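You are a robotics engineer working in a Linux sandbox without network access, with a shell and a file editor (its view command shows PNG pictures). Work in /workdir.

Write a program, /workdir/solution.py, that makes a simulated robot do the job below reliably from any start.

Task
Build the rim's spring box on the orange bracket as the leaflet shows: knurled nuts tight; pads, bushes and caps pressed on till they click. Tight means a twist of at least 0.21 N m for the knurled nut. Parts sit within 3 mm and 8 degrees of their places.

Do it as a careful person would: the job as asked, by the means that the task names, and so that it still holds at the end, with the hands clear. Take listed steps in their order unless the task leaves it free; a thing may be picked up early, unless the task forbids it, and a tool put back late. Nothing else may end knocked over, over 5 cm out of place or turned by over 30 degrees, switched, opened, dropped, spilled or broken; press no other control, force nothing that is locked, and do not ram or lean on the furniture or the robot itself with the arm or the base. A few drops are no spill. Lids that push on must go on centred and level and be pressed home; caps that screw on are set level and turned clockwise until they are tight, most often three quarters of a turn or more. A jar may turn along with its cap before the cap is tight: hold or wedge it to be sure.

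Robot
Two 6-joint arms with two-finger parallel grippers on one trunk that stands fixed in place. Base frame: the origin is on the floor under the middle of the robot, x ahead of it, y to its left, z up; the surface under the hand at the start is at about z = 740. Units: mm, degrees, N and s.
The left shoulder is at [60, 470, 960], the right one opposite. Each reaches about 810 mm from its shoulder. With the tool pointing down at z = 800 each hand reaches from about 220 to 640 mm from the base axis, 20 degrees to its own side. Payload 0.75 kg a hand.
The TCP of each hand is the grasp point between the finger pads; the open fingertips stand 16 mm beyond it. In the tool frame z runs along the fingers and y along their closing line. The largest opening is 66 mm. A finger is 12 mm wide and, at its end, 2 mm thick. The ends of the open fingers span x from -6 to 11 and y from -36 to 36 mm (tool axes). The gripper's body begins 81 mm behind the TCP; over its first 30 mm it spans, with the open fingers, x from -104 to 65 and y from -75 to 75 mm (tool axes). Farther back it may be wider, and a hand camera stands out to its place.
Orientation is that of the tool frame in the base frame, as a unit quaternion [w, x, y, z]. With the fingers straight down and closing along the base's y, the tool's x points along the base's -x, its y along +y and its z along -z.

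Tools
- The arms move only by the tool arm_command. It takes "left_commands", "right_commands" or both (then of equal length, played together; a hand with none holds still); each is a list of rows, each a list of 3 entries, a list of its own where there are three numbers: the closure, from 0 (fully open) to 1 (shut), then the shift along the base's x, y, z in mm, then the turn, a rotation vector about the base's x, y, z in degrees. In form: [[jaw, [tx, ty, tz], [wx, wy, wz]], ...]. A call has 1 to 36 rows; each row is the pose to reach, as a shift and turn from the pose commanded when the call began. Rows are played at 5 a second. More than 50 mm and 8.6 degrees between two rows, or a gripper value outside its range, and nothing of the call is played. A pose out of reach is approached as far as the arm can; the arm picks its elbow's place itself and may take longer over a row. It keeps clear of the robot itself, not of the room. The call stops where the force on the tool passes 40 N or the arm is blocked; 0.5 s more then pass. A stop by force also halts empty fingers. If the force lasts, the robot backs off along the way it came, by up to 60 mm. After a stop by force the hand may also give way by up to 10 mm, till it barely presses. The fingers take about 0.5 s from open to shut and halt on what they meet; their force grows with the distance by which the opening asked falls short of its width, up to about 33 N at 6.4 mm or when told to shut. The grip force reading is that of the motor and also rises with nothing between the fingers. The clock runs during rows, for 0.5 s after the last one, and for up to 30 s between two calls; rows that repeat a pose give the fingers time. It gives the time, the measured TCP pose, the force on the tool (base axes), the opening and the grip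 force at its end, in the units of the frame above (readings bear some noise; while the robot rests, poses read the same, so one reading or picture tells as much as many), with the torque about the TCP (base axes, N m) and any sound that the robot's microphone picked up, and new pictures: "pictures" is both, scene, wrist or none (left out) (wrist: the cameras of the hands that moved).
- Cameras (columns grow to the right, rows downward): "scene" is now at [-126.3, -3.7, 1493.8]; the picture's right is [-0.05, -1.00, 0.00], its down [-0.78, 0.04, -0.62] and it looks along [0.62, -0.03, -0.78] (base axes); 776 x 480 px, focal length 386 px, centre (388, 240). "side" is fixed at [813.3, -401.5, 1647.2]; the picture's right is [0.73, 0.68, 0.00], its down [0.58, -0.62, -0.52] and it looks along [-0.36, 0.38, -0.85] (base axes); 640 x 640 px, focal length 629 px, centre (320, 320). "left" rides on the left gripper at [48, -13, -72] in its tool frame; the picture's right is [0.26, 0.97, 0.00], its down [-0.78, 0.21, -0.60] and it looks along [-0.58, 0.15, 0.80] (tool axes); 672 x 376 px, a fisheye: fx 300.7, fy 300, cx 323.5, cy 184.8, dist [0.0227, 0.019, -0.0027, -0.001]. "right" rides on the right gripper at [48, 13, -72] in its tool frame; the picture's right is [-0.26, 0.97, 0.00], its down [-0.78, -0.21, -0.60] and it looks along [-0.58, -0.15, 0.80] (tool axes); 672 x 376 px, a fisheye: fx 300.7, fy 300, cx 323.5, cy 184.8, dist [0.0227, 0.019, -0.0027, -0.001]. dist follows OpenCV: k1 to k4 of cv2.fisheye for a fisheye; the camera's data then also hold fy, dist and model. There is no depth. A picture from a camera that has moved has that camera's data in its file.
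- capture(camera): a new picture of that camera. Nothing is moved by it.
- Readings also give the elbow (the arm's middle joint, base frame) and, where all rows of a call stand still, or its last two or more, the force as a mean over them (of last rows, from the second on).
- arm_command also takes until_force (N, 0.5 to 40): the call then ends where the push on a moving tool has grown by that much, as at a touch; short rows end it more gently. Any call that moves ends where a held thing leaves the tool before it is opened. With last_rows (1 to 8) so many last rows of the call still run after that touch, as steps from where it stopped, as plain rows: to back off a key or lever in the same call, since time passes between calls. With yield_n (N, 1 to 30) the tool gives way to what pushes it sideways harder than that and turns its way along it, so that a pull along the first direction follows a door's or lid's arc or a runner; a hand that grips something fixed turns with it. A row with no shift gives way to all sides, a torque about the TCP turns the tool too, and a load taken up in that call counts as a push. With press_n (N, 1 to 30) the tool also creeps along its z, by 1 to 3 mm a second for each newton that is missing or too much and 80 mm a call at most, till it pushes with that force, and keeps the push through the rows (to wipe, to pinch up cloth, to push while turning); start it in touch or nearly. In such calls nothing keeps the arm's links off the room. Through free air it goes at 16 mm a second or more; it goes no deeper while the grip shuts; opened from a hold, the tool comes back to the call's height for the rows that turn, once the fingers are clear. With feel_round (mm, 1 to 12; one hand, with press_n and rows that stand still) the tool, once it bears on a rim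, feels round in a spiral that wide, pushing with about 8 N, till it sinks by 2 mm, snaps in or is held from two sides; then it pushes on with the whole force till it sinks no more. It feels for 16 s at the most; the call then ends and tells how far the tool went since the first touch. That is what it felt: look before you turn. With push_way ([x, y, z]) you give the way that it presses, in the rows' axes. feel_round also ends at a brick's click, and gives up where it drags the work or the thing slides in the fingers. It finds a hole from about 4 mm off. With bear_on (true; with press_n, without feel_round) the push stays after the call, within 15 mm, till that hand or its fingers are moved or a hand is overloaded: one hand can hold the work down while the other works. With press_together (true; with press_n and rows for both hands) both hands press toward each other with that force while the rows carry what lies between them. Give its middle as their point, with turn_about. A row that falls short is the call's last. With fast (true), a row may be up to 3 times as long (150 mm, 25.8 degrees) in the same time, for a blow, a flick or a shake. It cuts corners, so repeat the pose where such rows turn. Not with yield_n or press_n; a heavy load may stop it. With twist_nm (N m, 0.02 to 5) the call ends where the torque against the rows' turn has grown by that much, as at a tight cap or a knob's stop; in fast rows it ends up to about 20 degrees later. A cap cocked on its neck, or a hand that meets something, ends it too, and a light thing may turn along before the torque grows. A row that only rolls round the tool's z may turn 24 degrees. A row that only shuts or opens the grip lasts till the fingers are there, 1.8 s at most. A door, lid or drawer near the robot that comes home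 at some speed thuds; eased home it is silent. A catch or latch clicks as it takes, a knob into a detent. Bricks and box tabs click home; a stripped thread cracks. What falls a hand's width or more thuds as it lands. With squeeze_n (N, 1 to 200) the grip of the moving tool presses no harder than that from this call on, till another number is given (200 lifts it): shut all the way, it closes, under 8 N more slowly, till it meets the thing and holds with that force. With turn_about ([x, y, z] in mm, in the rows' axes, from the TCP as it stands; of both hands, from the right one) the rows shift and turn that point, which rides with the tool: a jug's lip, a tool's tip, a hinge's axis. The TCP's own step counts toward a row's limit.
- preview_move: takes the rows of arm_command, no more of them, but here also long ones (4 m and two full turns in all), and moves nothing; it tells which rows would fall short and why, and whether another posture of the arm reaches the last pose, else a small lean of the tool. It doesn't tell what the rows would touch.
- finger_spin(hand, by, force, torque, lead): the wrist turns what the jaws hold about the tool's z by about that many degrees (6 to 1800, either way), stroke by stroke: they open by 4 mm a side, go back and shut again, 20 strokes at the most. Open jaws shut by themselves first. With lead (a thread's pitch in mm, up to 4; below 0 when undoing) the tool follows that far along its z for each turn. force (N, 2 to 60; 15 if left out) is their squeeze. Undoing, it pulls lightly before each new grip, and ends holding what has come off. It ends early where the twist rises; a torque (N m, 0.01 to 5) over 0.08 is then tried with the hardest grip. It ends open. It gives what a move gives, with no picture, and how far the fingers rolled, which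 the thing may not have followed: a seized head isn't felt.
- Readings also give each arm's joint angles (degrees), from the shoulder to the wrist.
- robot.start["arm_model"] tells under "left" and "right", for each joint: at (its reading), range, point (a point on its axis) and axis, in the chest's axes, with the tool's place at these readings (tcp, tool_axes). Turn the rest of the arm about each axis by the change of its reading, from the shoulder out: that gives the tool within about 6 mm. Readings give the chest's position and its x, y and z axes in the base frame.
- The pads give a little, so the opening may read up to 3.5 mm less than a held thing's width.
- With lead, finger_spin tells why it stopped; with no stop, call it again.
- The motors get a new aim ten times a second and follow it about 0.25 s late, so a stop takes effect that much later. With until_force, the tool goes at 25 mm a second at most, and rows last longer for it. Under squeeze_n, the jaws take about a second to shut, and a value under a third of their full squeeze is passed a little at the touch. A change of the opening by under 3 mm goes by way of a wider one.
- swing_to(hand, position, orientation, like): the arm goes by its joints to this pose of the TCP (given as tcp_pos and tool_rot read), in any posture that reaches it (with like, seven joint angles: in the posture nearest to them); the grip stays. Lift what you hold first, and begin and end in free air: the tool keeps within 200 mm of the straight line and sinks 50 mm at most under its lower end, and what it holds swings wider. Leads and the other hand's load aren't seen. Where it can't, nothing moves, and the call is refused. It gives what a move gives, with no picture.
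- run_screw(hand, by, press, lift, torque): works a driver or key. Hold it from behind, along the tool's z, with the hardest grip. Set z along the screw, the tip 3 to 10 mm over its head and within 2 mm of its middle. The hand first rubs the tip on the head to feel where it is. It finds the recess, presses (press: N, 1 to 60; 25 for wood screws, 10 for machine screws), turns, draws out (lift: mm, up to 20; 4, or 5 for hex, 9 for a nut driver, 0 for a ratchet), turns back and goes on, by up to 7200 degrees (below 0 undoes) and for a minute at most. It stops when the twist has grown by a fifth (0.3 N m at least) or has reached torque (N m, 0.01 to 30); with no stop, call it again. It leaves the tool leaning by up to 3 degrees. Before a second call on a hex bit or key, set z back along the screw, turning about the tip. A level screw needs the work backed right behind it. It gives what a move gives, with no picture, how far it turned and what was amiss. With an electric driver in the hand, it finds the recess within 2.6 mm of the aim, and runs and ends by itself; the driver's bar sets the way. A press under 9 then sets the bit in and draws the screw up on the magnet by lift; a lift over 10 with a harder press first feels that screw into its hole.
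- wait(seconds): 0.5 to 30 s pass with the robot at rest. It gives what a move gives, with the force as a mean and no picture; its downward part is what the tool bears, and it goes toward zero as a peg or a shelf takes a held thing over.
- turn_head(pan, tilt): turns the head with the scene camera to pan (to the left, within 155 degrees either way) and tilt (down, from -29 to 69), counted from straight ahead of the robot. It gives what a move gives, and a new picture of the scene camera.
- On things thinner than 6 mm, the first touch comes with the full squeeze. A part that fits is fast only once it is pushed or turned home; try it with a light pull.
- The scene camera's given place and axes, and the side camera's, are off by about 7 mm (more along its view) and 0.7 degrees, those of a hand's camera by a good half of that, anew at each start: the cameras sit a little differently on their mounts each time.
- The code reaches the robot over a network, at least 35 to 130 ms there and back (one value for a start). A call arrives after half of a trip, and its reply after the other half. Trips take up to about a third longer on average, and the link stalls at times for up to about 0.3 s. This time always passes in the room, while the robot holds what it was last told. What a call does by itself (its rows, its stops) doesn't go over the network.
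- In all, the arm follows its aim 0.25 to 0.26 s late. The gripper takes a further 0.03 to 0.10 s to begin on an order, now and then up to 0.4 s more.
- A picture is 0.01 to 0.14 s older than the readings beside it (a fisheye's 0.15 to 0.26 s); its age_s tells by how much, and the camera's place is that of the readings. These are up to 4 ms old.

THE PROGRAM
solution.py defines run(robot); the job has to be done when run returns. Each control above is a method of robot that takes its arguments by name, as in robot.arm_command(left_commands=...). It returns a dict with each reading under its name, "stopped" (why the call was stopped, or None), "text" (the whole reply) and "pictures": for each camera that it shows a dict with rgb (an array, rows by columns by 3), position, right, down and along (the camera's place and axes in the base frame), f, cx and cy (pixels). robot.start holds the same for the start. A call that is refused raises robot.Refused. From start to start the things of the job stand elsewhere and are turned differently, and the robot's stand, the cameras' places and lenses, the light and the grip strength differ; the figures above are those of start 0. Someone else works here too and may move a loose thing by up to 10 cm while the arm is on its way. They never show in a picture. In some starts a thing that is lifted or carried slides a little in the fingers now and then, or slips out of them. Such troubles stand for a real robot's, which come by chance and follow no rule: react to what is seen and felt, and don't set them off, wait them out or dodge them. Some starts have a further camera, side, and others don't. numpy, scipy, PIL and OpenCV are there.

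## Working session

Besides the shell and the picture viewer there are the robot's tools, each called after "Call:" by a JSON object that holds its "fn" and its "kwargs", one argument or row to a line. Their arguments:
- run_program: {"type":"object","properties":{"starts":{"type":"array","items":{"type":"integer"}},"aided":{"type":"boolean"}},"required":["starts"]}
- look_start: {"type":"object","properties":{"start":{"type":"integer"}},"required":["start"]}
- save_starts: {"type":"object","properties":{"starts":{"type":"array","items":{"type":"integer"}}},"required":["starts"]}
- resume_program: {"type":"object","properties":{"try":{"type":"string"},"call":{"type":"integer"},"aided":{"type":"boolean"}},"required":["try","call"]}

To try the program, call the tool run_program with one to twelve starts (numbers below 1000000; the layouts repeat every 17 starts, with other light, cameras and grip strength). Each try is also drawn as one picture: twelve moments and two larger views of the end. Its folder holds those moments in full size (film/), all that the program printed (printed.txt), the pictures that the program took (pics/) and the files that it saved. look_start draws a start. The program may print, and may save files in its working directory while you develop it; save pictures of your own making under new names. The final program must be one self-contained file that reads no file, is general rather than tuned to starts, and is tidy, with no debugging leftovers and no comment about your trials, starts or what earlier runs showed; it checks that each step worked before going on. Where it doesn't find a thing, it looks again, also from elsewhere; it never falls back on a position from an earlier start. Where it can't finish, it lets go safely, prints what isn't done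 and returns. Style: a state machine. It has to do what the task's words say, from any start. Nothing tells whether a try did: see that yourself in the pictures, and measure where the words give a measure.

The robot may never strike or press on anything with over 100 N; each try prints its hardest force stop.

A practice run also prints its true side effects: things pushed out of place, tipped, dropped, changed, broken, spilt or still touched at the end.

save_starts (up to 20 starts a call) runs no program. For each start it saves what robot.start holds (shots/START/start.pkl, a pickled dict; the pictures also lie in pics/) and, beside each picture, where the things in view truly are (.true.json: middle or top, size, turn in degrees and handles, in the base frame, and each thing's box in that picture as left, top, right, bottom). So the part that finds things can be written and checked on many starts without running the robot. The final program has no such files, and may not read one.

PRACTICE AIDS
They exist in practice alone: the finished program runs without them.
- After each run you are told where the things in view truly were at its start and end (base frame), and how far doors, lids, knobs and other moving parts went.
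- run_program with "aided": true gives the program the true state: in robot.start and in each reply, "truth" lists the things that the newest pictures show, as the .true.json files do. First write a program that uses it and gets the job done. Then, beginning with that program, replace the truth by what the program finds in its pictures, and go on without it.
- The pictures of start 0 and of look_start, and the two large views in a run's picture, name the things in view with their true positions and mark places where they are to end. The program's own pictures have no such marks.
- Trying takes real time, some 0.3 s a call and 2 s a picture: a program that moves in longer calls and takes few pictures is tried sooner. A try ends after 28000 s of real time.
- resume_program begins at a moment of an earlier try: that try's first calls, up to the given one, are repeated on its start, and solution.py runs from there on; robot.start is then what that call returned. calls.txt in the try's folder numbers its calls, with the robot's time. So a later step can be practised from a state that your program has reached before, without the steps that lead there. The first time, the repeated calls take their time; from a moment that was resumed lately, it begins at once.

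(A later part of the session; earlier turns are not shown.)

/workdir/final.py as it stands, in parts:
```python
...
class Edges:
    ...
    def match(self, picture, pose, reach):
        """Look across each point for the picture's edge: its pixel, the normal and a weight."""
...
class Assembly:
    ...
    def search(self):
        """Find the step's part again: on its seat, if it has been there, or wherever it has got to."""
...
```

View /workdir/m.png

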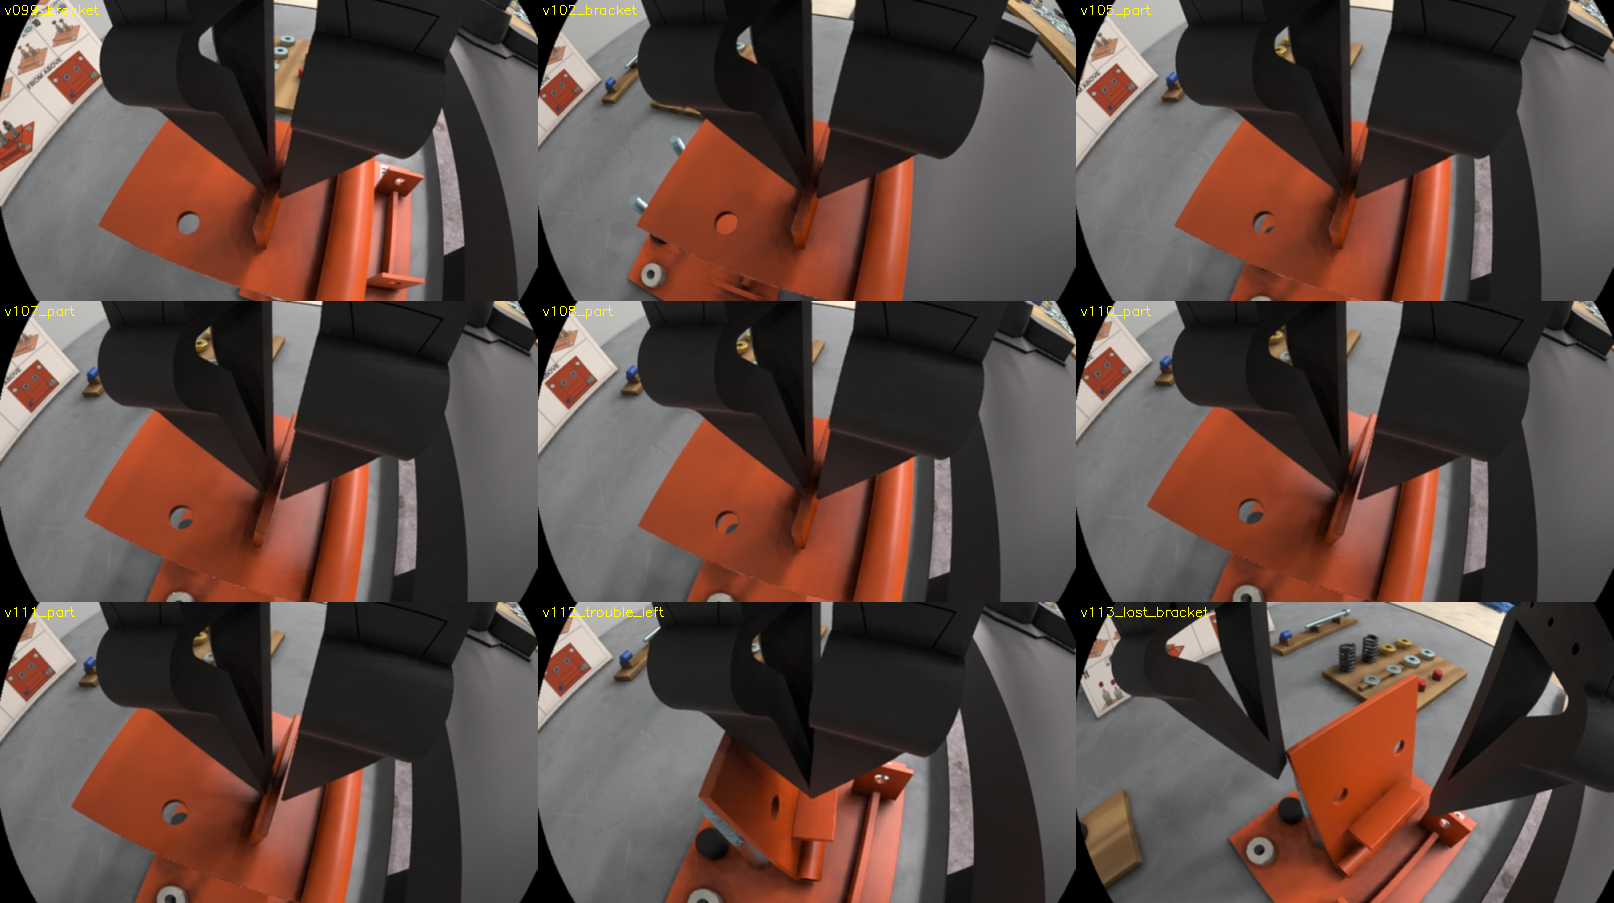

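```bash
cd /workdir; for d in runs/04[45]_start*; do echo "== $d"; sed -n '/FIT rocker/,/CHECK rocker/p' $d/log.txt | grep -E "bearing|MISSED|felt|feed|dip|push|TROUBLE|in hand rocker" | sed 's/^\[[ 0-9.]* #\([0-9]*\)\]//; s/  */ /g' | awk '/in hand/{n++; if(n>1)next} {print}' | cut -c1-75 | head -9 | tr '\n' ';' | cut -c1-520; echo; done
```

```text
== runs/044_start0
 in hand rocker [-0.3 0.1 0.1 0.1 0.2 -0.2] 0.94; bearing [306.2 -10.1 741.6] 1.1843898419438303 [ 2.2 -2.2 -2.5]; bearing [308.2 -7.4 742.2] 1.4260467353366513 [ 1.8 -2.5 -2.5]; dip [-0.4 -0.1 86.2] [-2.6, 3.8, -2.3]; push 5 -2.9 [-0.7 -0.2 82.4] [ 1.6 0.1 -0.8] [0.9, -1.3, -2.9]; feed 61.3 [-0.5 -0. 58.8] [-0.1 -0.2 -0.1] [2.3, -5.0, -2.4]; feed 40.2 [-0.5 0. 42.2] [-0.3 -0.1 -0.1] [0.8, -1.3, -2.3]; feed 19.1 [-0.2 -0.3 22.7] [-0.5 -0.3 -0.2] [1.3, -1.4, -1.2]; feed -2.0 [-0. -0.3 2.1] [-0.4 -0.2 0.1] [-2.9, 5.8

== runs/044_start1

== runs/044_start10
 in hand rocker [-0.2 0. -0. 0.1 0.1 -0.1] 0.93; bearing [322.1 -8.2 741.1] 0.3201394652497386 [ 2.3 -0.1 -0.1]; bearing [321.5 -7.4 740.7] 0.24529777220853274 [ 2. -0.3 -0.1]; dip [-1.1 0.2 85.7] [-2.3, 3.5, -3.8]; push 5 -1.9 [-1.2 0.1 83.7] [ 1.5 -0.4 -0.4] [2.2, -4.0, -1.9]; feed 62.3 [-0.7 0.4 63.7] [-0.1 -0.3 -0.4] [0.5, -1.3, -2.6]; feed 40.9 [-1. 0.9 42.6] [-0.4 -0.3 -0.4] [-1.3, 3.3, -3.0]; feed 19.4 [ 1. -1.4 23.2] [-0.6 -0.3 -0. ] [-2.5, 5.1, -1.2]; feed -2.0 [-0.8 0.5 1.3] [-0.3 -0.1 0. ] [0.7, -2.2, 2.

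== runs/044_start11
 in hand rocker [-0.5 -0. 3.9 -0.3 1.3 -0.1] 0.95; bearing [311.8 -5.6 738.6] 1.5421679468790972 [-0.3 2.6 0.4]; bearing [313.3 -9.8 738.7] 1.1982251165257152 [-0.2 2.4 0.4]; dip [ 1.8 -0.1 87.8] [-2.5, 7.0, -0.9]; push 5 2.1 [ 1.7 -0.9 87.5] [ 1.4 0.1 -0.3] [-4.1, 9.7, 2.1]; MISSED at [ 1.7 -0.9 87.5]; felt [-3. 3.3 5.8]; feed -2.0 [ 0.7 -3.4 2. ] [ 0.1 -1.1 -0.2] [2.3, -7.8, -6.8];

== runs/044_start2
 in hand rocker [-0.3 0.1 0.3 -0. 0.1 -0. ] 0.89; bearing [315.4 8.4 732.7] 1.6010846482026126 [-1.4 -3. -4.7]; bearing [319.9 10.1 738. ] 1.4418202133507156 [-2.3 -1.8 -4.7]; dip [-1.4 1.5 84.7] [-2.5, 4.9, -4.3]; feed 63.0 [-1.4 1.8 60.7] [ 0.1 0.4 -0.2] [1.4, -2.4, -4.1]; feed 41.4 [-1.1 2. 43.7] [ 0.2 0.1 -0.1] [0.3, 0.8, -2.8]; feed 19.7 [-1.4 3. 21.7] [ 0.2 -0.1 -0.2] [0.8, 1.3, -2.9]; feed -2.0 [-0.4 -0.1 4.8] [-0.5 -0.3 0.4] [-2.2, 3.9, 0.2];

== runs/044_start3
 in hand rocker [-0.2 0.1 -0.1 0.2 0.1 -0.1] 0.94; bearing [310.5 -13.5 740. ] 0.9400300298569654 [0.3 1.5 0.1]; bearing [312. -15. 739.9] 0.5067825038650995 [0.3 1.5 0.1]; dip [ 0.4 -1.8 86.7] [-3.2, 6.1, -3.5]; push 5 -5.5 [-0.8 0.6 80.7] [ 1.5 0.9 -0.1] [-3.8, 7.3, -5.5]; feed 60.0 [-0.1 -1.6 58.4] [-0.4 -0.3 0.2] [4.1, -12.5, -7.2]; feed 39.4 [-0.2 -1.3 39.3] [-0.7 -0.1 0.2] [-1.8, 4.3, -4.6]; feed 18.7 [-0.3 -0.2 19.6] [-0.4 -0. 0. ] [-2.2, 3.3, -3.0]; feed -2.0 [-0.1 -1.8 2.4] [-0.9 -0.2 0. ] [-3.5, 7.2, -3.2

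== runs/044_start4
 in hand rocker [-0.2 -0. 0.1 -0.1 0.1 -0.1] 0.92; bearing [331.3 3.8 742.3] 1.3599355726061775 [-1.4 -0.4 2.5]; bearing [330.1 2. 741.3] 1.420647248561364 [-1.4 0.2 2.5]; dip [ 0.4 -1.1 88.6] [-3.3, 5.3, -4.5]; push 5 -1.4 [-0.2 -0.8 85.7] [ 0.8 -0. 0.1] [-3.4, 6.8, -1.4]; MISSED at [-0.2 -0.8 85.7]; felt [-2.8 -1.1 78.5]; feed 58.4 [-2.6 -0.2 61.7] [-2.3 0.4 0.6] [-0.3, -0.8, -3.2]; feed 38.3 [-3.6 0.8 42.2] [-2.2 0.4 0.3] [-4.2, 6.5, -4.0];

== runs/044_start5
 in hand rocker [-0.4 0.1 3.9 0.2 1.2 -0.1] 0.93; bearing [309.5 -10.6 742.4] 0.15949692072570293 [ 3.3 -2.3 -0.6]; bearing [309.5 -8.4 742.7] 0.4509925749752731 [ 2.7 -2.5 -0.7]; dip [ 0.4 -2. 86.9] [0.8, -0.9, -2.5]; push 5 -3.4 [-0.3 -0.8 82.1] [0.7 0.1 0. ] [-0.9, 1.1, -3.4]; feed 61.1 [ 0.1 -0.9 62.1] [-0.6 -0.2 0. ] [1.2, -1.8, -2.2]; feed 40.0 [ 0.6 -0.4 42.5] [-0.7 -0.3 -0.1] [0.3, -0.6, -2.4]; feed 19.0 [ 1.8 -1.4 23. ] [-0.6 -0.5 0.1] [-3.3, 6.6, -2.6]; feed -2.0 [ 1.2 -1.2 2.5] [-0.9 -0.5 0.2] [0.0, 1.3,

== runs/044_start6
 in hand rocker [-0.1 0. 0. -0. -0. -0. ] 0.92; bearing [310.7 -1.5 744. ] 1.5177786070672286 [-0.6 -2.2 -0.2]; bearing [314.8 -1.1 744.8] 1.36261688549227 [-1.1 -2.2 -0.2]; dip [ 0.5 -1.2 85.5] [-0.2, 1.5, -2.2]; push 5 -4.7 [-0.1 -0.1 82. ] [1.1 0.4 0.1] [-1.7, 4.5, -4.7]; feed 61.0 [-0.1 0. 61.4] [ 0.1 -0.2 0.1] [1.0, -1.6, -2.9]; feed 40.0 [-0. -0. 42.9] [-0.2 -0.3 0. ] [-0.3, 0.6, -2.3]; feed 19.0 [-0.1 -0.2 22.9] [-0.7 -0.4 0. ] [0.4, -1.6, -2.7]; feed -2.0 [ 1.7 -2.7 5.4] [-0.9 -0.7 0.8] [-2.7, 2.2, -0.3];

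== runs/044_start7
 in hand rocker [-0.2 -0. 0.1 0. 0. -0.1] 0.96; bearing [329.8 -13.4 742.2] 1.4688006475676 [ 2.1 0.7 -1.5]; bearing [330.9 -12. 741.5] 1.812105403739435 [ 2. 0.5 -1.5]; dip [-0.6 -0.1 86. ] [-3.5, 6.8, -2.9]; push 5 -2.7 [-1.9 0. 82.3] [ 1.6 -0.3 -0.3] [-0.8, 1.7, -2.7]; feed 61.2 [-0.4 -0.2 61.7] [ 0. -0. -0.3] [1.1, -2.8, -2.6]; feed 40.2 [-1.1 -0.2 41.7] [-0.1 -0. -0.3] [0.7, -1.9, -2.3]; feed 19.1 [-1.5 -0.1 20.6] [-0.1 -0.2 -0.3] [0.8, -1.8, -2.7]; feed -2.0 [-0.4 -1.7 0.8] [-0.5 -0.1 -0.1] [-2.2, 5.4, 0.8];

== runs/044_start8
 in hand rocker [-0.2 0. 0. 0.1 0. -0. ] 0.96; bearing [313.6 -18.7 736.7] 0.5837895554710238 [ 1.1 -2. -1.3]; bearing [310.4 -12.2 738.2] 1.4428683862308127 [ 1.6 -1.8 -1.3]; dip [ 0.8 -2.1 89.7] [-1.2, 4.1, 1.2]; push 5 3.4 [ 0.7 -2.3 89.2] [ 0.2 -1. 0.1] [-3.8, 8.4, 3.4]; MISSED at [ 0.7 -2.3 89.2]; felt [-2.7 -4.4 83.2]; feed 102.0 [ -1.2 -2.8 102.3] [-2.1 0.4 0.5] [-6.4, 10.8, -7.6]; dip [-0.2 -0.8 93.3] [1.9, -2.6, 6.4];

== runs/044_start9
 in hand rocker [-0.4 0.1 -0. 0.2 0.2 -0.2] 0.9; bearing [302.3 -15.8 738.9] 0.2170262527984431 [ 3.7 -2.7 -2.1]; bearing [304.7 -11.6 740. ] 1.2635143536736424 [ 3.1 -2.7 -2.1]; dip [-0.2 0.4 86.5] [-0.6, 2.1, -3.9]; push 5 -4.1 [-1.4 0.9 82.1] [ 1.3 -0.1 -0.7] [-3.2, 4.2, -4.1]; feed 61.1 [-1.1 0.7 63.6] [-0.1 -0.1 -0.3] [1.0, -2.5, -2.1]; feed 40.0 [-0.7 1.1 42.5] [-0.2 -0.1 -0.3] [-0.6, -1.5, -0.9]; feed 19.0 [-0.5 0.9 21.3] [-0.1 -0.1 0. ] [-4.3, 8.4, -3.4]; feed -2.0 [-0.3 1.7 5.2] [-0.2 -0.2 0.2] [-3.6, 8.3,

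== runs/045_start0
 in hand rocker [-0.1 -0. -0.2 0.2 0.1 -0. ] 0.92; bearing [305.7 -14.4 741.5] 1.997932835780439 [ 2.2 -2.3 -2.6]; bearing [307.4 -12.6 741.8] 2.339343498601521 [ 1.6 -2.6 -2.6]; dip [-1.3 -0.2 83.6] [-3.3, 7.3, -5.2]; feed 62.2 [-0.8 -0.1 59.9] [ 0.1 -0.1 -0.2] [2.1, -2.7, -2.8]; feed 40.8 [-0.6 -0.5 41.6] [-0.2 -0.1 -0.3] [2.1, -0.9, -2.0]; feed 19.4 [-0.5 -0.7 19. ] [-0.3 -0. -0.4] [2.0, -1.2, -2.1]; feed -2.0 [-0.1 -0.9 0.9] [-0.2 -0. -0.3] [-1.4, 4.6, 4.4];

== runs/045_start1
 in hand rocker [-0.1 -0. -0.1 0.1 -0. -0. ] 0.92; bearing [304.3 -6.9 738.5] 2.5861456420077724 [-2.3 -0.8 1.6]; bearing [306.9 -4.1 736.7] 2.5822260257943443 [-2.9 -0. 1.6]; dip [ 0.8 -1.3 85.4] [0.2, 1.1, -2.0]; feed 63.5 [ 0.2 -0.1 61.8] [-0. 0. 0.1] [0.6, -0.5, -3.2]; feed 41.7 [ 1.2 0.1 40.3] [-0. -0.5 -0. ] [-0.1, -1.1, -2.7]; feed 19.8 [-0.5 1.2 15.8] [ 0.4 0.1 -0.2] [-3.4, 7.5, -3.7]; feed -2.0 [-0.2 -0.6 0.2] [-0. 0. -0.1] [-3.4, 4.8, 4.0];

== runs/045_start12
 in hand rocker [-0.3 0. 0. 0.1 0.1 -0.1] 0.91; bearing [306.6 -8.1 739.7] 0.7540364809423588 [ 1.8 -1.3 -2.2]; bearing [307.8 -6.5 739.6] 0.6365722785913489 [ 1.1 -1.3 -2.2]; dip [ 0.7 -1.4 87.9] [-1.0, 1.0, -3.2]; push 5 -4.0 [-0.6 -0.5 80.4] [ 1.6 0.3 -0. ] [-1.8, 4.4, -4.0]; feed 59.8 [ 0.3 -2.1 62. ] [-0.3 0.1 0.2] [-1.5, 0.8, -2.3]; feed 39.2 [ 0.8 -1.2 40.7] [-0.4 -0.5 0. ] [0.3, 0.5, -2.4]; feed 18.6 [ 1. -1.8 19.3] [-0.5 -0.4 0.2] [0.4, 0.7, -2.2]; feed -2.0 [ 1. -1.6 1.5] [-0.6 -0.3 0.2] [-3.2, 6.2, 2.0];

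== runs/045_start13

== runs/045_start14
 in hand rocker [-1. 0.1 6.9 0.2 3.2 -0.2] 0.93; bearing [310.1 -7.1 731. ] 1.8543239050793674 [-2.8 -1.1 3.6]; bearing [315.3 -4.8 734.6] 1.428952050189363 [-3.5 0.3 3.6]; dip [ 1.3 -0.9 92.5] [-1.0, 1.4, 4.1]; push 5 7.1 [-0.5 -0.7 89.7] [ 0.7 -0.3 -0.2] [-6.0, 7.9, 7.1]; MISSED at [-0.5 -0.7 89.7]; felt [-3. -0.1 87.7]; feed 102.0 [-1.3 2.7 93.8] [1. 0.3 0.1] [2.9, -6.1, -7.4]; dip [ 0.8 -0.6 92. ] [-2.6, 3.7, 6.9];

== runs/045_start15
 in hand rocker [-0.3 0. 0.1 0. 0.3 -0.1] 0.92; bearing [309.5 -7.5 742.4] 2.862540816826295 [ 4.2 -1.3 -2.1]; bearing [309.6 -2.9 743.4] 3.886322077761876 [ 3.9 -1.7 -2.1]; dip [-1.6 0.2 84.3] [-2.1, 5.1, -4.4]; feed 62.7 [-1.1 -0.5 60.8] [-0.1 0.1 0.1] [1.3, -2.0, -2.4]; feed 41.2 [-1.2 -1.1 41.2] [-0.3 -0.1 0. ] [0.9, -0.9, -2.8]; feed 19.6 [-0.9 -0.6 20.7] [-0.1 0.1 0. ] [0.4, -0.7, -3.1]; feed -2.0 [-0.6 -0.4 3.5] [-0.2 -0. 0. ] [0.3, 1.4, 10.5];

== runs/045_start16
 in hand rocker [-0.2 0.1 -0.2 0.2 -0. -0.1] 0.96; bearing [329.5 -10.8 742.3] 2.8983795156828918 [ 1.7 2.5 -1.1]; bearing [327.8 -15.4 741.3] 2.6469053711338937 [ 1.9 2. -1.1]; dip [-0. 0.5 84.9] [-3.0, 7.2, -5.2]; feed 63.2 [-0.3 -0. 63.6] [ 0.2 0.3 -0.1] [0.8, -0.8, -3.2]; feed 41.5 [-0.3 0.4 40.8] [-0.1 -0.2 -0.3] [-0.9, 0.4, -2.8]; feed 19.7 [-0.3 0.1 21. ] [-0. -0.1 -0.5] [0.1, -1.6, -2.5]; feed -2.0 [-0.5 0.2 0.7] [-0.1 0.1 -0.6] [0.0, 0.7, -0.2];

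== runs/045_start2

== runs/045_start4
 in hand rocker [-0.2 -0.3 -1.5 0.7 0.3 -0. ] 0.85; bearing [325.6 -0. 739.2] 2.3794756644221597 [-1.3 -0. 2.5]; bearing [326.4 -1.2 739.2] 2.2644438445073534 [-1.6 0.5 2.5]; dip [-0.1 -0.9 87.3] [-4.1, 8.1, -2.7]; push 5 4.2 [-0.5 -0.6 86.1] [ 0.8 -0.8 0.1] [0.9, -1.3, 4.2]; MISSED at [-0.5 -0.6 86.1]; felt [-2.4 2. 2.5]; feed -2.0 [-0.8 -1.5 -0.1] [-0.3 -0.1 -0.4] [-3.9, 4.8, 13.0];

== runs/045_start5
 in hand rocker [-0.2 0. -0. 0.1 0.1 -0.1] 0.91; bearing [315. -11.3 743.9] 2.0071496538422844 [ 3.1 -2.1 -0.7]; bearing [315.2 -8.8 743.3] 2.298118298193337 [ 2.7 -2.7 -0.7]; dip [-1. 0.3 86.1] [-2.5, 2.8, -2.1]; push 5 1.6 [-1.3 -0.3 85. ] [ 1.2 0.1 -0.1] [-0.6, 0.3, 1.6]; feed 63.3 [-0.4 0. 64. ] [ 0.1 -0.1 -0.3] [-0.2, -0.6, -2.8]; feed 41.5 [-0. 0.1 43.7] [-0.3 -0.2 -0.7] [-0.5, -2.1, -1.7]; feed 19.8 [ 0.7 -1.2 24.2] [-0.5 -0.4 -0.7] [0.9, -0.2, 2.1]; feed -2.0 [ 0.7 -1.5 3. ] [-0.8 -0.3 -0.4] [0.6, 0.5, 1.6]

== runs/045_start7
 in hand rocker [-0.1 -0. -0.1 0. -0.1 -0.1] 0.94; bearing [328.8 -16.1 742.5] 1.3171569668075427 [ 2.1 0.6 -1.3]; bearing [328.3 -14.9 742.1] 1.6242755412802778 [ 2. 0.3 -1.3]; dip [-1.3 0.1 85.6] [-1.5, 3.7, -4.0]; push 5 -3.2 [-1.3 -0.3 82. ] [ 1.2 -0.1 -0.1] [0.7, -1.8, -3.2]; feed 61.0 [-1.2 -0.7 60.9] [-0.1 -0. -0.1] [0.7, -1.4, -2.6]; feed 40.0 [-1.1 -1.1 40.3] [-0.2 -0.1 -0. ] [0.9, -1.2, -2.1]; feed 19.0 [-1.3 -0.5 19.5] [-0.2 -0.1 -0. ] [0.1, -0.6, -3.0]; feed -2.0 [-0.9 -0.2 0.5] [-0.4 -0.2 -0.2] [0.8, -

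== runs/045_start9
 in hand rocker [-0.2 0. -0.1 0.2 0. -0.1] 0.93; bearing [300.4 -12.1 741.9] 2.024270104965717 [ 4.9 -2.3 -2.9]; bearing [300.9 -9.6 743. ] 2.6196722128113326 [ 4.4 -2.4 -2.9]; dip [ 0.1 -1. 88.1] [-6.3, 8.9, -0.1]; push 5 -1.4 [-1.2 -1.9 83.7] [ 1.6 -0.2 -0.9] [2.0, -2.8, -1.4]; feed 62.3 [-0.5 -2.5 62.3] [-0.3 0.2 -0.4] [0.5, -2.0, -1.2]; feed 40.9 [ 0.2 -1.9 42.4] [-0.5 0. -0.7] [1.5, -1.9, -2.4]; feed 19.4 [ 0.4 -2. 20.9] [-0.5 -0.3 -0.5] [0.8, -2.2, -2.4]; feed -2.0 [ 0.6 -2.1 3.4] [-0.9 -0.1 -0.2] [-2.8, 3.8,
```

```bash
cd /workdir; python3 - <<'E'
import glob,re,collections
st=collections.defaultdict(lambda:[0,0,0,0.0])
for d in sorted(glob.glob('runs/045_start*')):
    cur=None
    for l in open(d+'/log.txt'):
        m=re.search(r'\[ *([0-9.]+) #\d+\] ==== (\w+) (.*)',l)
        if m:
            cur=m.group(3).strip()
            if m.group(2)=='FIT': st[cur][0]+=1
        if 'MISSED at' in l: st[cur][1]+=1
        if 'TROUBLE' in l: st[cur][2]+=1
for k,v in st.items(): print(k,v[:3])
# time per step for start 12
t=[(float(re.match(r'\[ *([0-9.]+)',l).group(1)),l.split()[-3]) for l in open('runs/045_start12/log.txt') if re.search(r'CKPT \d+ ',l)]
print([(b,round(a)) for a,b in t])
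E
grep -h "END cpu" runs/045*/log.txt | tr '\n' ' '
```

```text
bush [24, 3, 8]
pad [25, 7, 9]
rocker [10, 3, 19]
pin [9, 0, 0]
pin cap [14, 1, 8]
cup [18, 0, 0]
spring [18, 0, 0]
keeper [18, 0, 1]
washer [18, 1, 0]
nut [17, 1, 20]
thread cap [14, 0, 1]
[('0', 9), ('0', 74), ('1', 120), ('2', 170), ('3', 210), ('4', 253), ('4', 263), ('4', 297), ('5', 388), ('6', 497), ('7', 605), ('8', 666), ('9', 719), ('10', 795), ('11', 838), ('12', 916), ('13', 973), ('14', 1010), ('15', 1056), ('16', 1292), ('17', 1528), ('18', 1574), ('19', 1630)]
[1745.1 #970] END cpu 192 [3595.1 #1466] END cpu 665 [1642.0 #913] END cpu 173 [ 799.9 #417] END cpu 148 [ 640.9 #344] END cpu 113 [1835.4 #1028] END cpu 223 [1876.3 #987] END cpu 224 [ 468.1 #271] END cpu 65 [3786.4 #2142] END cpu 340 [2011.9 #1119] END cpu 223 [1738.3 #974] END cpu 191 [1726.3 #935] END cpu 186 
```

```bash
cd /workdir; W=170 ./L 045_start5 "FIT pin cap" "part \[|play|settle|sight" | sed -n '1,90p'
```

```text
348 ==== FIT pin cap
349 place [-26.4 -17.2 -86.5] 25.0
351 in hand pin cap [1.1 -0. -1.5 -0. -0.7 -0.] 0.91
354 in hand pin cap [0. 0. -0. -0. -0. -0.] 0.92
354 line up 2.0 8.2 [-0.1 -0.2 0.1]
356 in hand pin cap [0. 0. -0. -0. -0. -0.] 0.91
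356 line up 0.9 7.9 [0.1 -0.3 -0.2]
359 in hand pin cap [0. 0. -0. -0. -0. -0.] 0.91
359 line up 1.2 8.2 [0.4 -0.1 -0.4]
361 in hand pin cap [0. -0. -0. -0. -0. -0.] 0.89
361 line up 0.3 9.2 [0.4 0.2 -0.]
362 feed 4.5 [0.1 3.7 7.4] [-0. 0.3 -0.1] [-4.3, 10.3, 5.0]
363 push 5 12.0 [0.4 4.1 6.3] [0. 0.1 -0.] [-3.2, 11.8, 2.7]
363 ==== FIX pin cap
364 feed -2.0 [-1.3 6. 5.3] [-0. 0.3 -0.2] [-4.4, 15.7, 4.7]
365 push 5 13.9 [-0.7 6.4 3.5] [-0.2 -0.1 -0.6] [-2.9, 13.7, 3.7]
366 push 5 18.4 [0.9 7.5 -0.7] [-0.1 -0.3 -0.6] [-6.1, 18.0, 3.2]
367 push 5 20.8 [1.6 8.3 -1.2] [-0.2 -0.3 -0.8] [-4.7, 20.5, 1.7]
368 push 5 20.6 [3.4 9.8 -3.6] [0.2 -0.9 -0.9] [-4.8, 20.3, -0.1]
369 push 5 13.1 [9.6 11.7 -12.2] [0.6 -1.8 -1.3] [-1.4, 13.0, -0.5]
370 push 5 15.9 [11. 12. -14.2] [0.9 -2.4 -1.3] [-2.3, 15.8, -2.9]
371 push 5 17.3 [12.4 12.8 -15.4] [1.1 -2.5 -1.3] [-2.5, 17.2, -5.0]
372 push 5 23.3 [15.2 14.7 -18.7] [0.9 -3. -1.8] [-4.8, 23.0, -3.2]
373 push 5 24.4 [18. 16.8 -21.6] [0.6 -3.6 -2.2] [-3.3, 24.2, -3.2]
373 TROUBLE the pin cap does not click
373 ==== RECOVER pin cap
373 CKPT trouble373 call 373
375 ==== FIT pin cap
382 INSPECT pin [-0.8 0.3 0.3 -0.1 -0.1 0.] 0.72 0.55 TRUE [271.0,-23.0,771.0]T90
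389 push pin [0.2 3.5 -0.6] [-3.9, -6.0, 2.2] TRUE [271.0,-23.0,771.0]T90
389 place [-25.8 -16.6 -86.7] 24.0
391 in hand pin cap [2.6 0.1 1.2 -0. 0.5 -0.] 0.7
393 in hand pin cap [-0. 0.1 0. -0. 0. 0.] 0.76
393 line up 1.8 8.2 [-0.2 -0.1 0.6]
395 in hand pin cap [-0. 0.1 0. 0. 0. 0.] 0.78
395 line up 0.4 7.5 [-0.5 -0.2 0.9]
396 feed 4.5 [0.6 2.3 6.2] [-0.3 0.2 -0.1] [-3.7, 7.6, 2.5]
396 ==== FIX pin cap
397 feed -2.0 [-0.7 0.9 -0.9] [-0.3 0.4 -0.1] [-4.5, 6.2, -0.5]
398 push 5 4.2 [-0.8 0.6 -2.1] [-0.1 0.3 -0.2] [-2.5, 4.1, -4.1]
399 push 5 10.4 [-0.6 0.9 -3.] [0.2 0.2 -0.2] [-4.7, 10.2, -6.2]
400 push 5 14.0 [-0.3 2. -4.5] [-0.1 -0.1 -0.5] [-4.8, 13.8, -6.4]
401 push 5 14.1 [1.6 3.6 -6.4] [0.1 -0.6 -0.6] [-4.5, 13.9, -8.0]
402 push 5 18.3 [4.3 5.9 -9.2] [0.7 -0.9 -0.7] [-6.3, 18.0, -7.4]
403 push 5 17.7 [7.3 9.9 -12.5] [0.7 -1.5 -1.2] [-2.7, 17.6, -7.0]
404 push 5 20.8 [8.6 11.1 -13.8] [1.1 -1.7 -1.2] [-5.5, 20.6, -7.6]
405 push 5 20.1 [9.9 13.2 -14.9] [1.1 -2.2 -1.6] [-2.1, 20.0, -8.7]
406 push 5 22.9 [10.9 14.8 -16.1] [1.3 -2.5 -1.9] [-2.4, 22.8, -9.4]
406 TROUBLE the pin cap does not click
406 ==== RECOVER pin cap
406 CKPT trouble406 call 406
409 SAID stopped in row 6 (left hand): the force on the tool passed its limit at 40 N (the readings are from after the stop); the commanded pose is now the measured one
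409 TROUBLE the left arm was stopped in row 6 (left hand): the force on the tool passed its limit at 40 N (the readings are from after the stop); the commanded pose is no
409 ==== RECOVER pin cap
409 CKPT trouble409 call 409
412 feed 23.0 [0.1 0.7 23.3] [0.8 -0.1 0.1] [3.6, -4.3, -3.4]
412 ==== FIT pin cap
415 push pin [3.9 -1. -0.6] [0.6, -1.2, -3.2] TRUE [270.0,-12.0,771.0]T90
415 place [-26.2 -17. -86.6] 26.0
417 in hand pin cap [-0.1 0. 0.4 0. 0.1 0.] 0.83
419 in hand pin cap [-0. 0. 0. 0. -0. 0.] 0.81
419 line up 1.0 8.5 [-0.6 0.2 0.4]
425 in hand pin cap [-0. 0. 0. 0. 0. 0.] 0.81
425 line up 0.5 6.5 [-0.1 1. -0.3]
426 feed 4.5 [-1. 1.5 4.8] [0. 0.2 -0.3] [-3.5, 5.1, 1.0]
426 ==== FIX pin cap
427 feed -2.0 [-1.9 0.9 -0.5] [-0.3 0.1 -0.3] [-3.4, 5.7, 0.5]
428 push 5 7.8 [-1.2 0.9 -1.9] [-0.2 0.2 0.] [-4.3, 7.8, -1.6]
429 push 5 8.3 [-0.8 0.9 -2.8] [-0.3 -0.2 -0.] [-2.2, 8.3, -5.7]
430 push 5 10.8 [-0.8 0.9 -3.5] [-0.1 -0.2 0.] [-3.4, 10.8, -7.1]
431 push 5 13.5 [-0.3 1.7 -5.] [-0.3 -0.2 -0.2] [-3.2, 13.5, -8.5]
432 push 5 16.4 [0.5 3.6 -6.6] [0.2 -0.6 -0.5] [-2.8, 16.4, -7.9]
433 push 5 19.5 [3.2 5.8 -9.2] [0.7 -1. -0.5] [-5.1, 19.5, -8.3]
434 push 5 19.4 [4.4 6.2 -11.1] [0.6 -1.4 -0.6] [-2.8, 19.4, -10.0]
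435 push 5 21.7 [5.9 7.8 -12.8] [0.7 -1.7 -0.9] [-3.8, 21.7, -9.5]
436 push 5 21.8 [8.9 10. -15.5] [0.8 -2.2 -1.1] [-3.0, 21.8, -9.3]
436 TROUBLE the pin cap does not click
436 ==== RECOVER pin cap
436 CKPT trouble436 call 436
439 SAID stopped in row 6 (left hand): the force on the tool passed its limit at 40 N (the readings are from after the stop); the commanded pose is now the measured one
439 TROUBLE the left arm was stopped in row 6 (left hand): the force on the tool passed its limit at 40 N (the readings are from after the stop); the commanded pose is no
439 ==== RECOVER pin cap
439 CKPT trouble439 call 439
442 feed 23.0 [-1. 1.5 23.2] [0.7 -0.1 0.1] [4.3, -4.2, -3.3]
442 ==== FIT pin cap
449 INSPECT pin [-0.7 0.3 0.4 -0. -0. -0.] 0.67 0.55 TRUE [267.0,-1.0,771.0]T90
456 push pin [-0. 3.2 -0.5] [-3.4, -7.8, 1.6] TRUE [266.0,-1.0,771.0]T90
456 place [-26.3 -17.1 -86.6] 26.0
458 in hand pin cap [0.5 -0. -0.3 0. -0.1 0.] 0.86
460 in hand pin cap [-0.1 0.1 0. 0. 0. 0.] 0.85
```

```bash
cd /workdir; for d in runs/045_start{0,1,4,7,9,12,15,16}; do echo "== $d"; sed -n '/FIT pin cap/,/CHECK pin cap/p' $d/log.txt | grep -E "MISSED|felt|feed|push [0-9]|TROUBLE|snap|push pin" | sed 's/^\[[ 0-9.]* #\([0-9]*\)\]//; s/  */ /g; s/\[ /[/g; s/ \]/]/g' | sed -E 's/\] \[[-0-9. ]*\] \[/] [/; s/SAID heard://' | cut -c1-75 | head -22 | tr '\n' ';' | cut -c1-1000; echo; done;  W=170 ./L 045_start5 "#47[0-9]" "part \[|play|settle|sight|in hand" | sed -n '1,70p' | grep -A30 "FETCH" | tail -28
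```

```text
== runs/045_start0
 feed 4.5 [-1.3 0.4 5.5] [-2.6, 3.9, 1.7]; feed -2.0 [-1.7 0.2 -0.1] [-3.1, 5.0, 1.0]; push 5 6.3 [-1.3 1.1 -0.6] [-2.7, 6.2, 2.3]; push 5 14.8 [-0.5 1.8 -1.3] [-7.1, 14.5, 1.3];  snap; push 5 14.9 [-0. 0.9 -3.4] [-5.2, 14.7, 0.6];

== runs/045_start1
 feed 4.5 [-0.3 0.2 4.5] [-2.4, 4.3, 1.3]; feed -2.0 [-1.5 0.8 0.4] [-2.6, 5.7, 1.2]; push 5 9.2 [-0.8 1.2 -0.5] [-1.4, 9.2, 2.1];  snap; push 5 10.5 [-0. 1.6 -2.5] [-2.8, 10.4, -2.8];

== runs/045_start4
 feed 4.5 [-0.6 2.2 8.4] [-3.0, 7.9, 2.6]; push 5 6.5 [1.6 1.4 4.] [-2.6, 6.4, -1.0]; feed -2.0 [0.2 2.1 -0.2] [-1.9, 5.3, 2.5]; push 5 6.4 [0.7 2.1 -1.7] [-1.9, 6.3, -0.9]; push 5 11.1 [0.9 2. -2.7] [-3.7, 11.0, -1.9]; push 5 10.5 [1.2 2.2 -4.5] [-4.0, 10.4, -2.9]; push 5 16.5 [2.1 2.7 -6.1] [-5.3, 16.3, -8.0]; push 5 14.6 [3. 3.5 -7.8] [-4.9, 14.4, -8.2];  snap; push 5 18.6 [5.3 5.7 -10.5] [-5.2, 18.4, -8.9];

== runs/045_start7
 feed 4.5 [-0.3 0.3 5.4] [-3.2, 4.5, 1.3]; feed -2.0 [-1.1 0.3 -0.6] [-3.1, 6.1, 1.5]; push 5 8.7 [-0.4 0.8 -1.2] [-4.2, 8.6, 1.6];  snap; push 5 9.4 [0.7 0.7 -4.2] [-3.9, 9.3, 0.3];

== runs/045_start9
 feed 4.5 [-0.1 -0.4 3.4] [-3.6, 4.2, 0.1]; feed -2.0 [-0.1 -1.3 -1.2] [-2.9, 6.2, 0.7]; push 5 10.0 [-0.4 -0. -1.7] [-2.8, 9.8, 0.9]; push 5 12.1 [0.7 0.2 -2.9] [-1.9, 12.0, 0.4];  snap; push 5 15.0 [0.4 0.1 -4.] [-5.6, 14.7, -3.0];

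== runs/045_start12
 feed 4.5 [-0.2 0.6 5.5] [-3.4, 4.0, 1.2]; feed -2.0 [-0.9 0.5 -0.7] [-2.8, 4.9, 2.0]; push 5 9.4 [-0.2 1. -1.3] [-3.5, 9.3, 2.5]; push 5 9.6 [1. 1.2 -3.3] [-1.7, 9.6, -1.2];  snap; push 5 12.9 [0.7 0.9 -4.5] [-3.1, 12.9, -4.7];

== runs/045_start15
 feed 4.5 [-1.1 3.1 9.4] [-3.6, 9.8, 4.0]; push 5 12.8 [-0.5 3.5 8.2] [-5.4, 12.3, 2.3]; MISSED at [-0.5 3.5 8.2]; felt [0.2 2.8 2.7]; feed -2.0 [-4.6 2.9 2.] [1.6, 2.4, 2.8]; push 5 5.1 [-4.7 3. 1.5] [-1.8, 5.0, 1.7]; push 5 5.5 [-4.4 2.4 -0.4] [-0.8, 5.5, 0.4]; push 5 9.9 [-3. 2.7 -2.] [-2.7, 9.7, 0.1]; push 5 11.7 [-1.1 3.2 -3.9] [-1.1, 11.6, -1.4]; push 5 15.7 [-0.8 3.6 -4.5] [-3.1, 15.5, -2.1]; push 5 19.3 [0.2 4.7 -5.9] [-3.7, 19.0, -1.6]; push 5 20.3 [1.4 5.4 -7.3] [-6.0, 19.9, -5.5]; push 5 22.2 [3. 6.3 -9.7] [-4.6, 21.9, -4.4]; push 5 22.7 [5.6 7.6 -12.1] [-2.8, 22.5, -6.1]; TROUBLE the pin cap does not click; push pin [-0.3 1.7 -9.4] [-2.0, -5.1, 2.3] TRUE [258.0,-12.0,771.0]T90; push pin [0.6 3.2 -0.9] [-2.6, -7.1, 1.9] TRUE [259.0,-3.0,771.0]T90; feed 4.5 [-0.8 -0.3 5.6] [-2.9, 4.1, 1.6]; feed -2.0 [-1. -0.4 -0.4] [-2.3, 6.0, 1.1]; push 5 9.8 [-0.6 0. -1.4] [-2.5, 9.8, 2.4]; push 5 11.3 [-0.6 0.1 -1.7] [-4.8, 11.3, 1.6];  snap;

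== runs/045_start16
 feed 4.5 [-0.5 0.4 4.5] [-2.6, 3.2, 2.1]; feed -2.0 [0. 0.3 -0.9] [-3.6, 4.1, 1.4]; push 5 9.4 [0.8 1.5 -1.9] [-4.2, 9.2, 1.7]; push 5 10.4 [1.1 1.9 -3.] [-3.3, 10.2, 0.3]; push 5 14.9 [1.5 1.8 -3.8] [-5.7, 14.6, -2.8];  snap; push 5 14.7 [1. 1.9 -5.2] [-6.1, 14.4, -5.6];

532 ==== FETCH cup
534 hold cup tool [0. 0. -42.] 6.0
540 gap 30.5 29.6
540 off [-0.6 -1.1 -0.8]
541 off [-0.2 -0.6 -0.6]
542 ==== FIT cup
542 place [-0. 0. 36.] 4.0
548 line up 1.1 4.6 [-0.2 1. -0.4]
551 line up 0.5 3.9 [-0.3 1.4 -0.]
552 dip [0.3 0.6 78.2] [0.9, -1.0, 1.2]
552 ==== FIX cup
553 feed 58.2 [0.6 0.5 53.2] [0.3 0.1 0.1] [-1.8, 1.6, 2.3]
554 feed 38.1 [0.8 0.6 32.8] [0.2 0.1 0.1] [2.8, -3.9, 2.6]
555 feed 18.1 [1. 0.7 14.1] [0.3 -0.1 -0.1] [-1.7, 2.4, 2.5]
556 feed -2.0 [0.7 -1.4 0.4] [0.1 -0. 0.1] [-2.6, 3.8, 14.2]
558 ==== SECURE cup
558 ==== CHECK cup
```

```bash
cd /workdir; W=140 ./L 045_start5 "#47[0-9]" "part \[|play|settle|sight|in hand|line up" | sed -n '1,40p'; W=200 ./L 045_start5 "#42[6-9]" "part \[|settle|sight|in hand|line up" | grep -E "play" | sed -n '1,15p'; ls runs/045_start5 | grep trouble_ | tr '\n' ' '
```

```text
470 push 5 17.6 [3.3 4.1 -9.2] [0.7 -1. -0.1] [-3.8, 17.6, -9.1]
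471 push 5 16.9 [6.3 6.9 -12.] [0.5 -1.7 -0.5] [-1.9, 16.9, -8.6]
472 push 5 21.3 [7.7 9. -13.5] [0.7 -1.9 -0.7] [-1.5, 21.3, -9.3]
473 push 5 23.4 [10. 11.9 -15.] [1.1 -2.3 -0.9] [-1.7, 23.4, -10.6]
473 TROUBLE the pin cap does not click
473 ==== RECOVER pin cap
473 CKPT trouble473 call 473
476 SAID stopped in row 6 (left hand): the force on the tool passed its limit at 40 N (the readings are from after the stop); the commanded 
476 TROUBLE the left arm was stopped in row 6 (left hand): the force on the tool passed its limit at 40 N (the readings are from after the s
476 ==== RECOVER pin cap
476 CKPT trouble476 call 476
479 feed 23.0 [0.5 0.5 21.5] [0.7 0. 0.2] [3.1, -4.2, -3.8]
479 ==== FIT pin cap
482 push pin [-0.6 2.7 -0.7] [-2.0, -4.6, 1.5] TRUE [263.0,11.0,771.0]T90
482 place [-26.2 -17. -86.5] 26.0
489 feed 4.5 [-0.1 -0.7 5.6] [0.1 0.3 0.1] [-1.5, 3.7, 2.0]
489 ==== FIX pin cap
490 feed -2.0 [-0.2 -0.5 -1.] [0.4 0. 0.3] [-2.0, 5.1, 0.6]
491 push 5 6.0 [-0.1 -0. -2.4] [0.6 -0. 0.2] [-3.1, 6.1, -0.3]
492 push 5 8.4 [0.1 0.5 -3.6] [0.5 -0.2 0.2] [-3.4, 8.5, -5.0]
493 push 5 12.8 [0.6 0.5 -4.3] [0.4 -0.1 0.3] [-4.4, 13.0, -8.7]
494 push 5 13.7 [1.3 0.6 -5.6] [0.6 -0.3 0.3] [-4.0, 13.8, -7.7]
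495 push 5 13.5 [2.9 2.2 -8.3] [0.6 -1. -0.] [-1.6, 13.6, -8.6]
496 push 5 17.2 [4.1 3.5 -9.6] [1.3 -1. 0.1] [-2.8, 17.3, -10.7]
497 push 5 15.8 [6.7 4.7 -12.6] [0.9 -1.5 -0.1] [-1.9, 15.9, -8.9]
498 SAID heard: snap
498 push 5 22.5 [8.7 5.9 -14.4] [0.7 -1.9 -0.2] [-4.2, 22.7, -9.8]
500 ==== SECURE pin cap
505 ==== CHECK pin cap
507 INSPECT pin cap [-0.1 -0.1 -0.5 -0. -0.1 -0.] 0.98 0.99 TRUE [272.0,72.0,771.0]T90
507 ==== NEXT cup
507 CKPT 7 call 507
507 ==== SURVEY cup
511 survey bracket [319. 4.6] -5.3 0.67 0.85
511 survey right tray [517.1 -249.1] -20.4 0.69 0.94
511 survey left tray [474.9 269.1] -15.4 0.81 0.84
511 survey rack [703.9 -224.5] 3.7 0.76 0.92
511 ==== NEXT cup
511 CKPT 7 call 511
511 ==== BRING cup
426 play 6 cmd [52.7 28.5 109.8 48.8 27. -76.8] q [51.7 29. 111. 50.7 29. -78.8] sag [0.9 -1.2 -0.8 -2.5 -2. 2.2] 390 [-3.5, 5.1, 1.0]
427 play 5 cmd [53.3 29.2 108.6 47.5 27.7 -75.1] q [52.2 29.6 110. 50.4 29.2 -78.3] sag [0.9 -1.2 -0.8 -2.5 -2. 2.2] 394 [-3.4, 5.7, 0.5]
428 play 4 cmd [53.6 29. 108.1 47.9 27.5 -75.1] q [52.2 29.7 109.6 49.9 29.6 -77.5] sag [0.9 -1.2 -0.8 -2.5 -2. 2.2] 396 [-4.3, 7.8, -1.6]
429 play 4 cmd [53.9 28.8 107.7 48.3 27.3 -75.1] q [52.2 29.8 109.6 50.6 29.5 -78.2] sag [0.9 -1.2 -0.8 -2.5 -2. 2.2] 396 [-2.2, 8.3, -5.7]
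430 play 4 cmd [54.2 28.6 107.2 48.7 27.2 -75.1] q [52.3 29.8 109.5 50.6 29.4 -77.9] sag [0.9 -1.2 -0.8 -2.5 -2. 2.2] 396 [-3.4, 10.8, -7.1]
431 play 4 cmd [54.5 28.3 106.7 49. 27. -75.2] q [52.4 29.9 109.2 50.4 29.3 -77.8] sag [0.9 -1.2 -0.8 -2.5 -2. 2.2] 397 [-3.2, 13.5, -8.5]
432 play 4 cmd [54.9 28.1 106.3 49.4 26.9 -75.2] q [52.4 29.9 109.1 50.8 28.9 -77.9] sag [0.9 -1.2 -0.8 -2.5 -2. 2.2] 398 [-2.8, 16.4, -7.9]
433 play 4 cmd [55.2 27.9 105.8 49.8 26.7 -75.2] q [52.4 29.9 108.6 50.7 28.9 -77.3] sag [0.9 -1.2 -0.8 -2.5 -2. 2.2] 400 [-5.1, 19.5, -8.3]
434 play 4 cmd [55.5 27.7 105.4 50.1 26.6 -75.2] q [52.4 29.9 108.4 51.4 28.8 -77.8] sag [0.9 -1.2 -0.8 -2.5 -2. 2.2] 401 [-2.8, 19.4, -10.0]
435 play 4 cmd [55.8 27.5 104.9 50.5 26.4 -75.2] q [52.4 30. 108.2 51.6 28.6 -78.] sag [0.9 -1.2 -0.8 -2.5 -2. 2.2] 401 [-3.8, 21.7, -9.5]
436 play 4 cmd [56.1 27.3 104.5 50.9 26.3 -75.2] q [52.4 29.9 107.7 51.6 28.6 -77.9] sag [0.9 -1.2 -0.8 -2.5 -2. 2.2] 403 [-3.0, 21.8, -9.3]
438 play 3 cmd [53.2 28.7 107. 49.2 26.6 -75.6] q [51.8 30. 108.1 51.3 28.7 -78.3] sag [0.9 -1.2 -0.8 -2.5 -2. 2.2] 402 [1.7, 4.0, -8.9]
439 play 21 cmd [50.7 52.4 60.5 -14.9 38.1 30.7] q [52.5 29.9 107.3 40.8 34.3 -66.7] sag [0.9 -1.2 -0.8 -2.5 -2. 2.2] 405 [-0.4, 1.8, -3.2]
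441 play 3 cmd [53.4 28.7 106.5 38.3 32.3 -64.5] q [52.4 30. 107.3 41.2 34.3 -66.8] sag [0.9 -1.2 -0.8 -2.5 -2. 2.2] 405 [0.0, 1.8, -2.0]
442 play 7 cmd [50.8 24.9 114.4 51.2 26.8 -81.1] q [50. 27.2 114.6 53.7 28.7 -83.] sag [0.9 -1.2 -0.8 -2.5 -2. 2.2] 375 [4.3, -4.2, -3.3]
v173_trouble_left.pkl v188_trouble_left.pkl v189_trouble_left.pkl v198_trouble_left.pkl v199_trouble_left.pkl v212_trouble_left.pkl v213_trouble_left.pkl 
```

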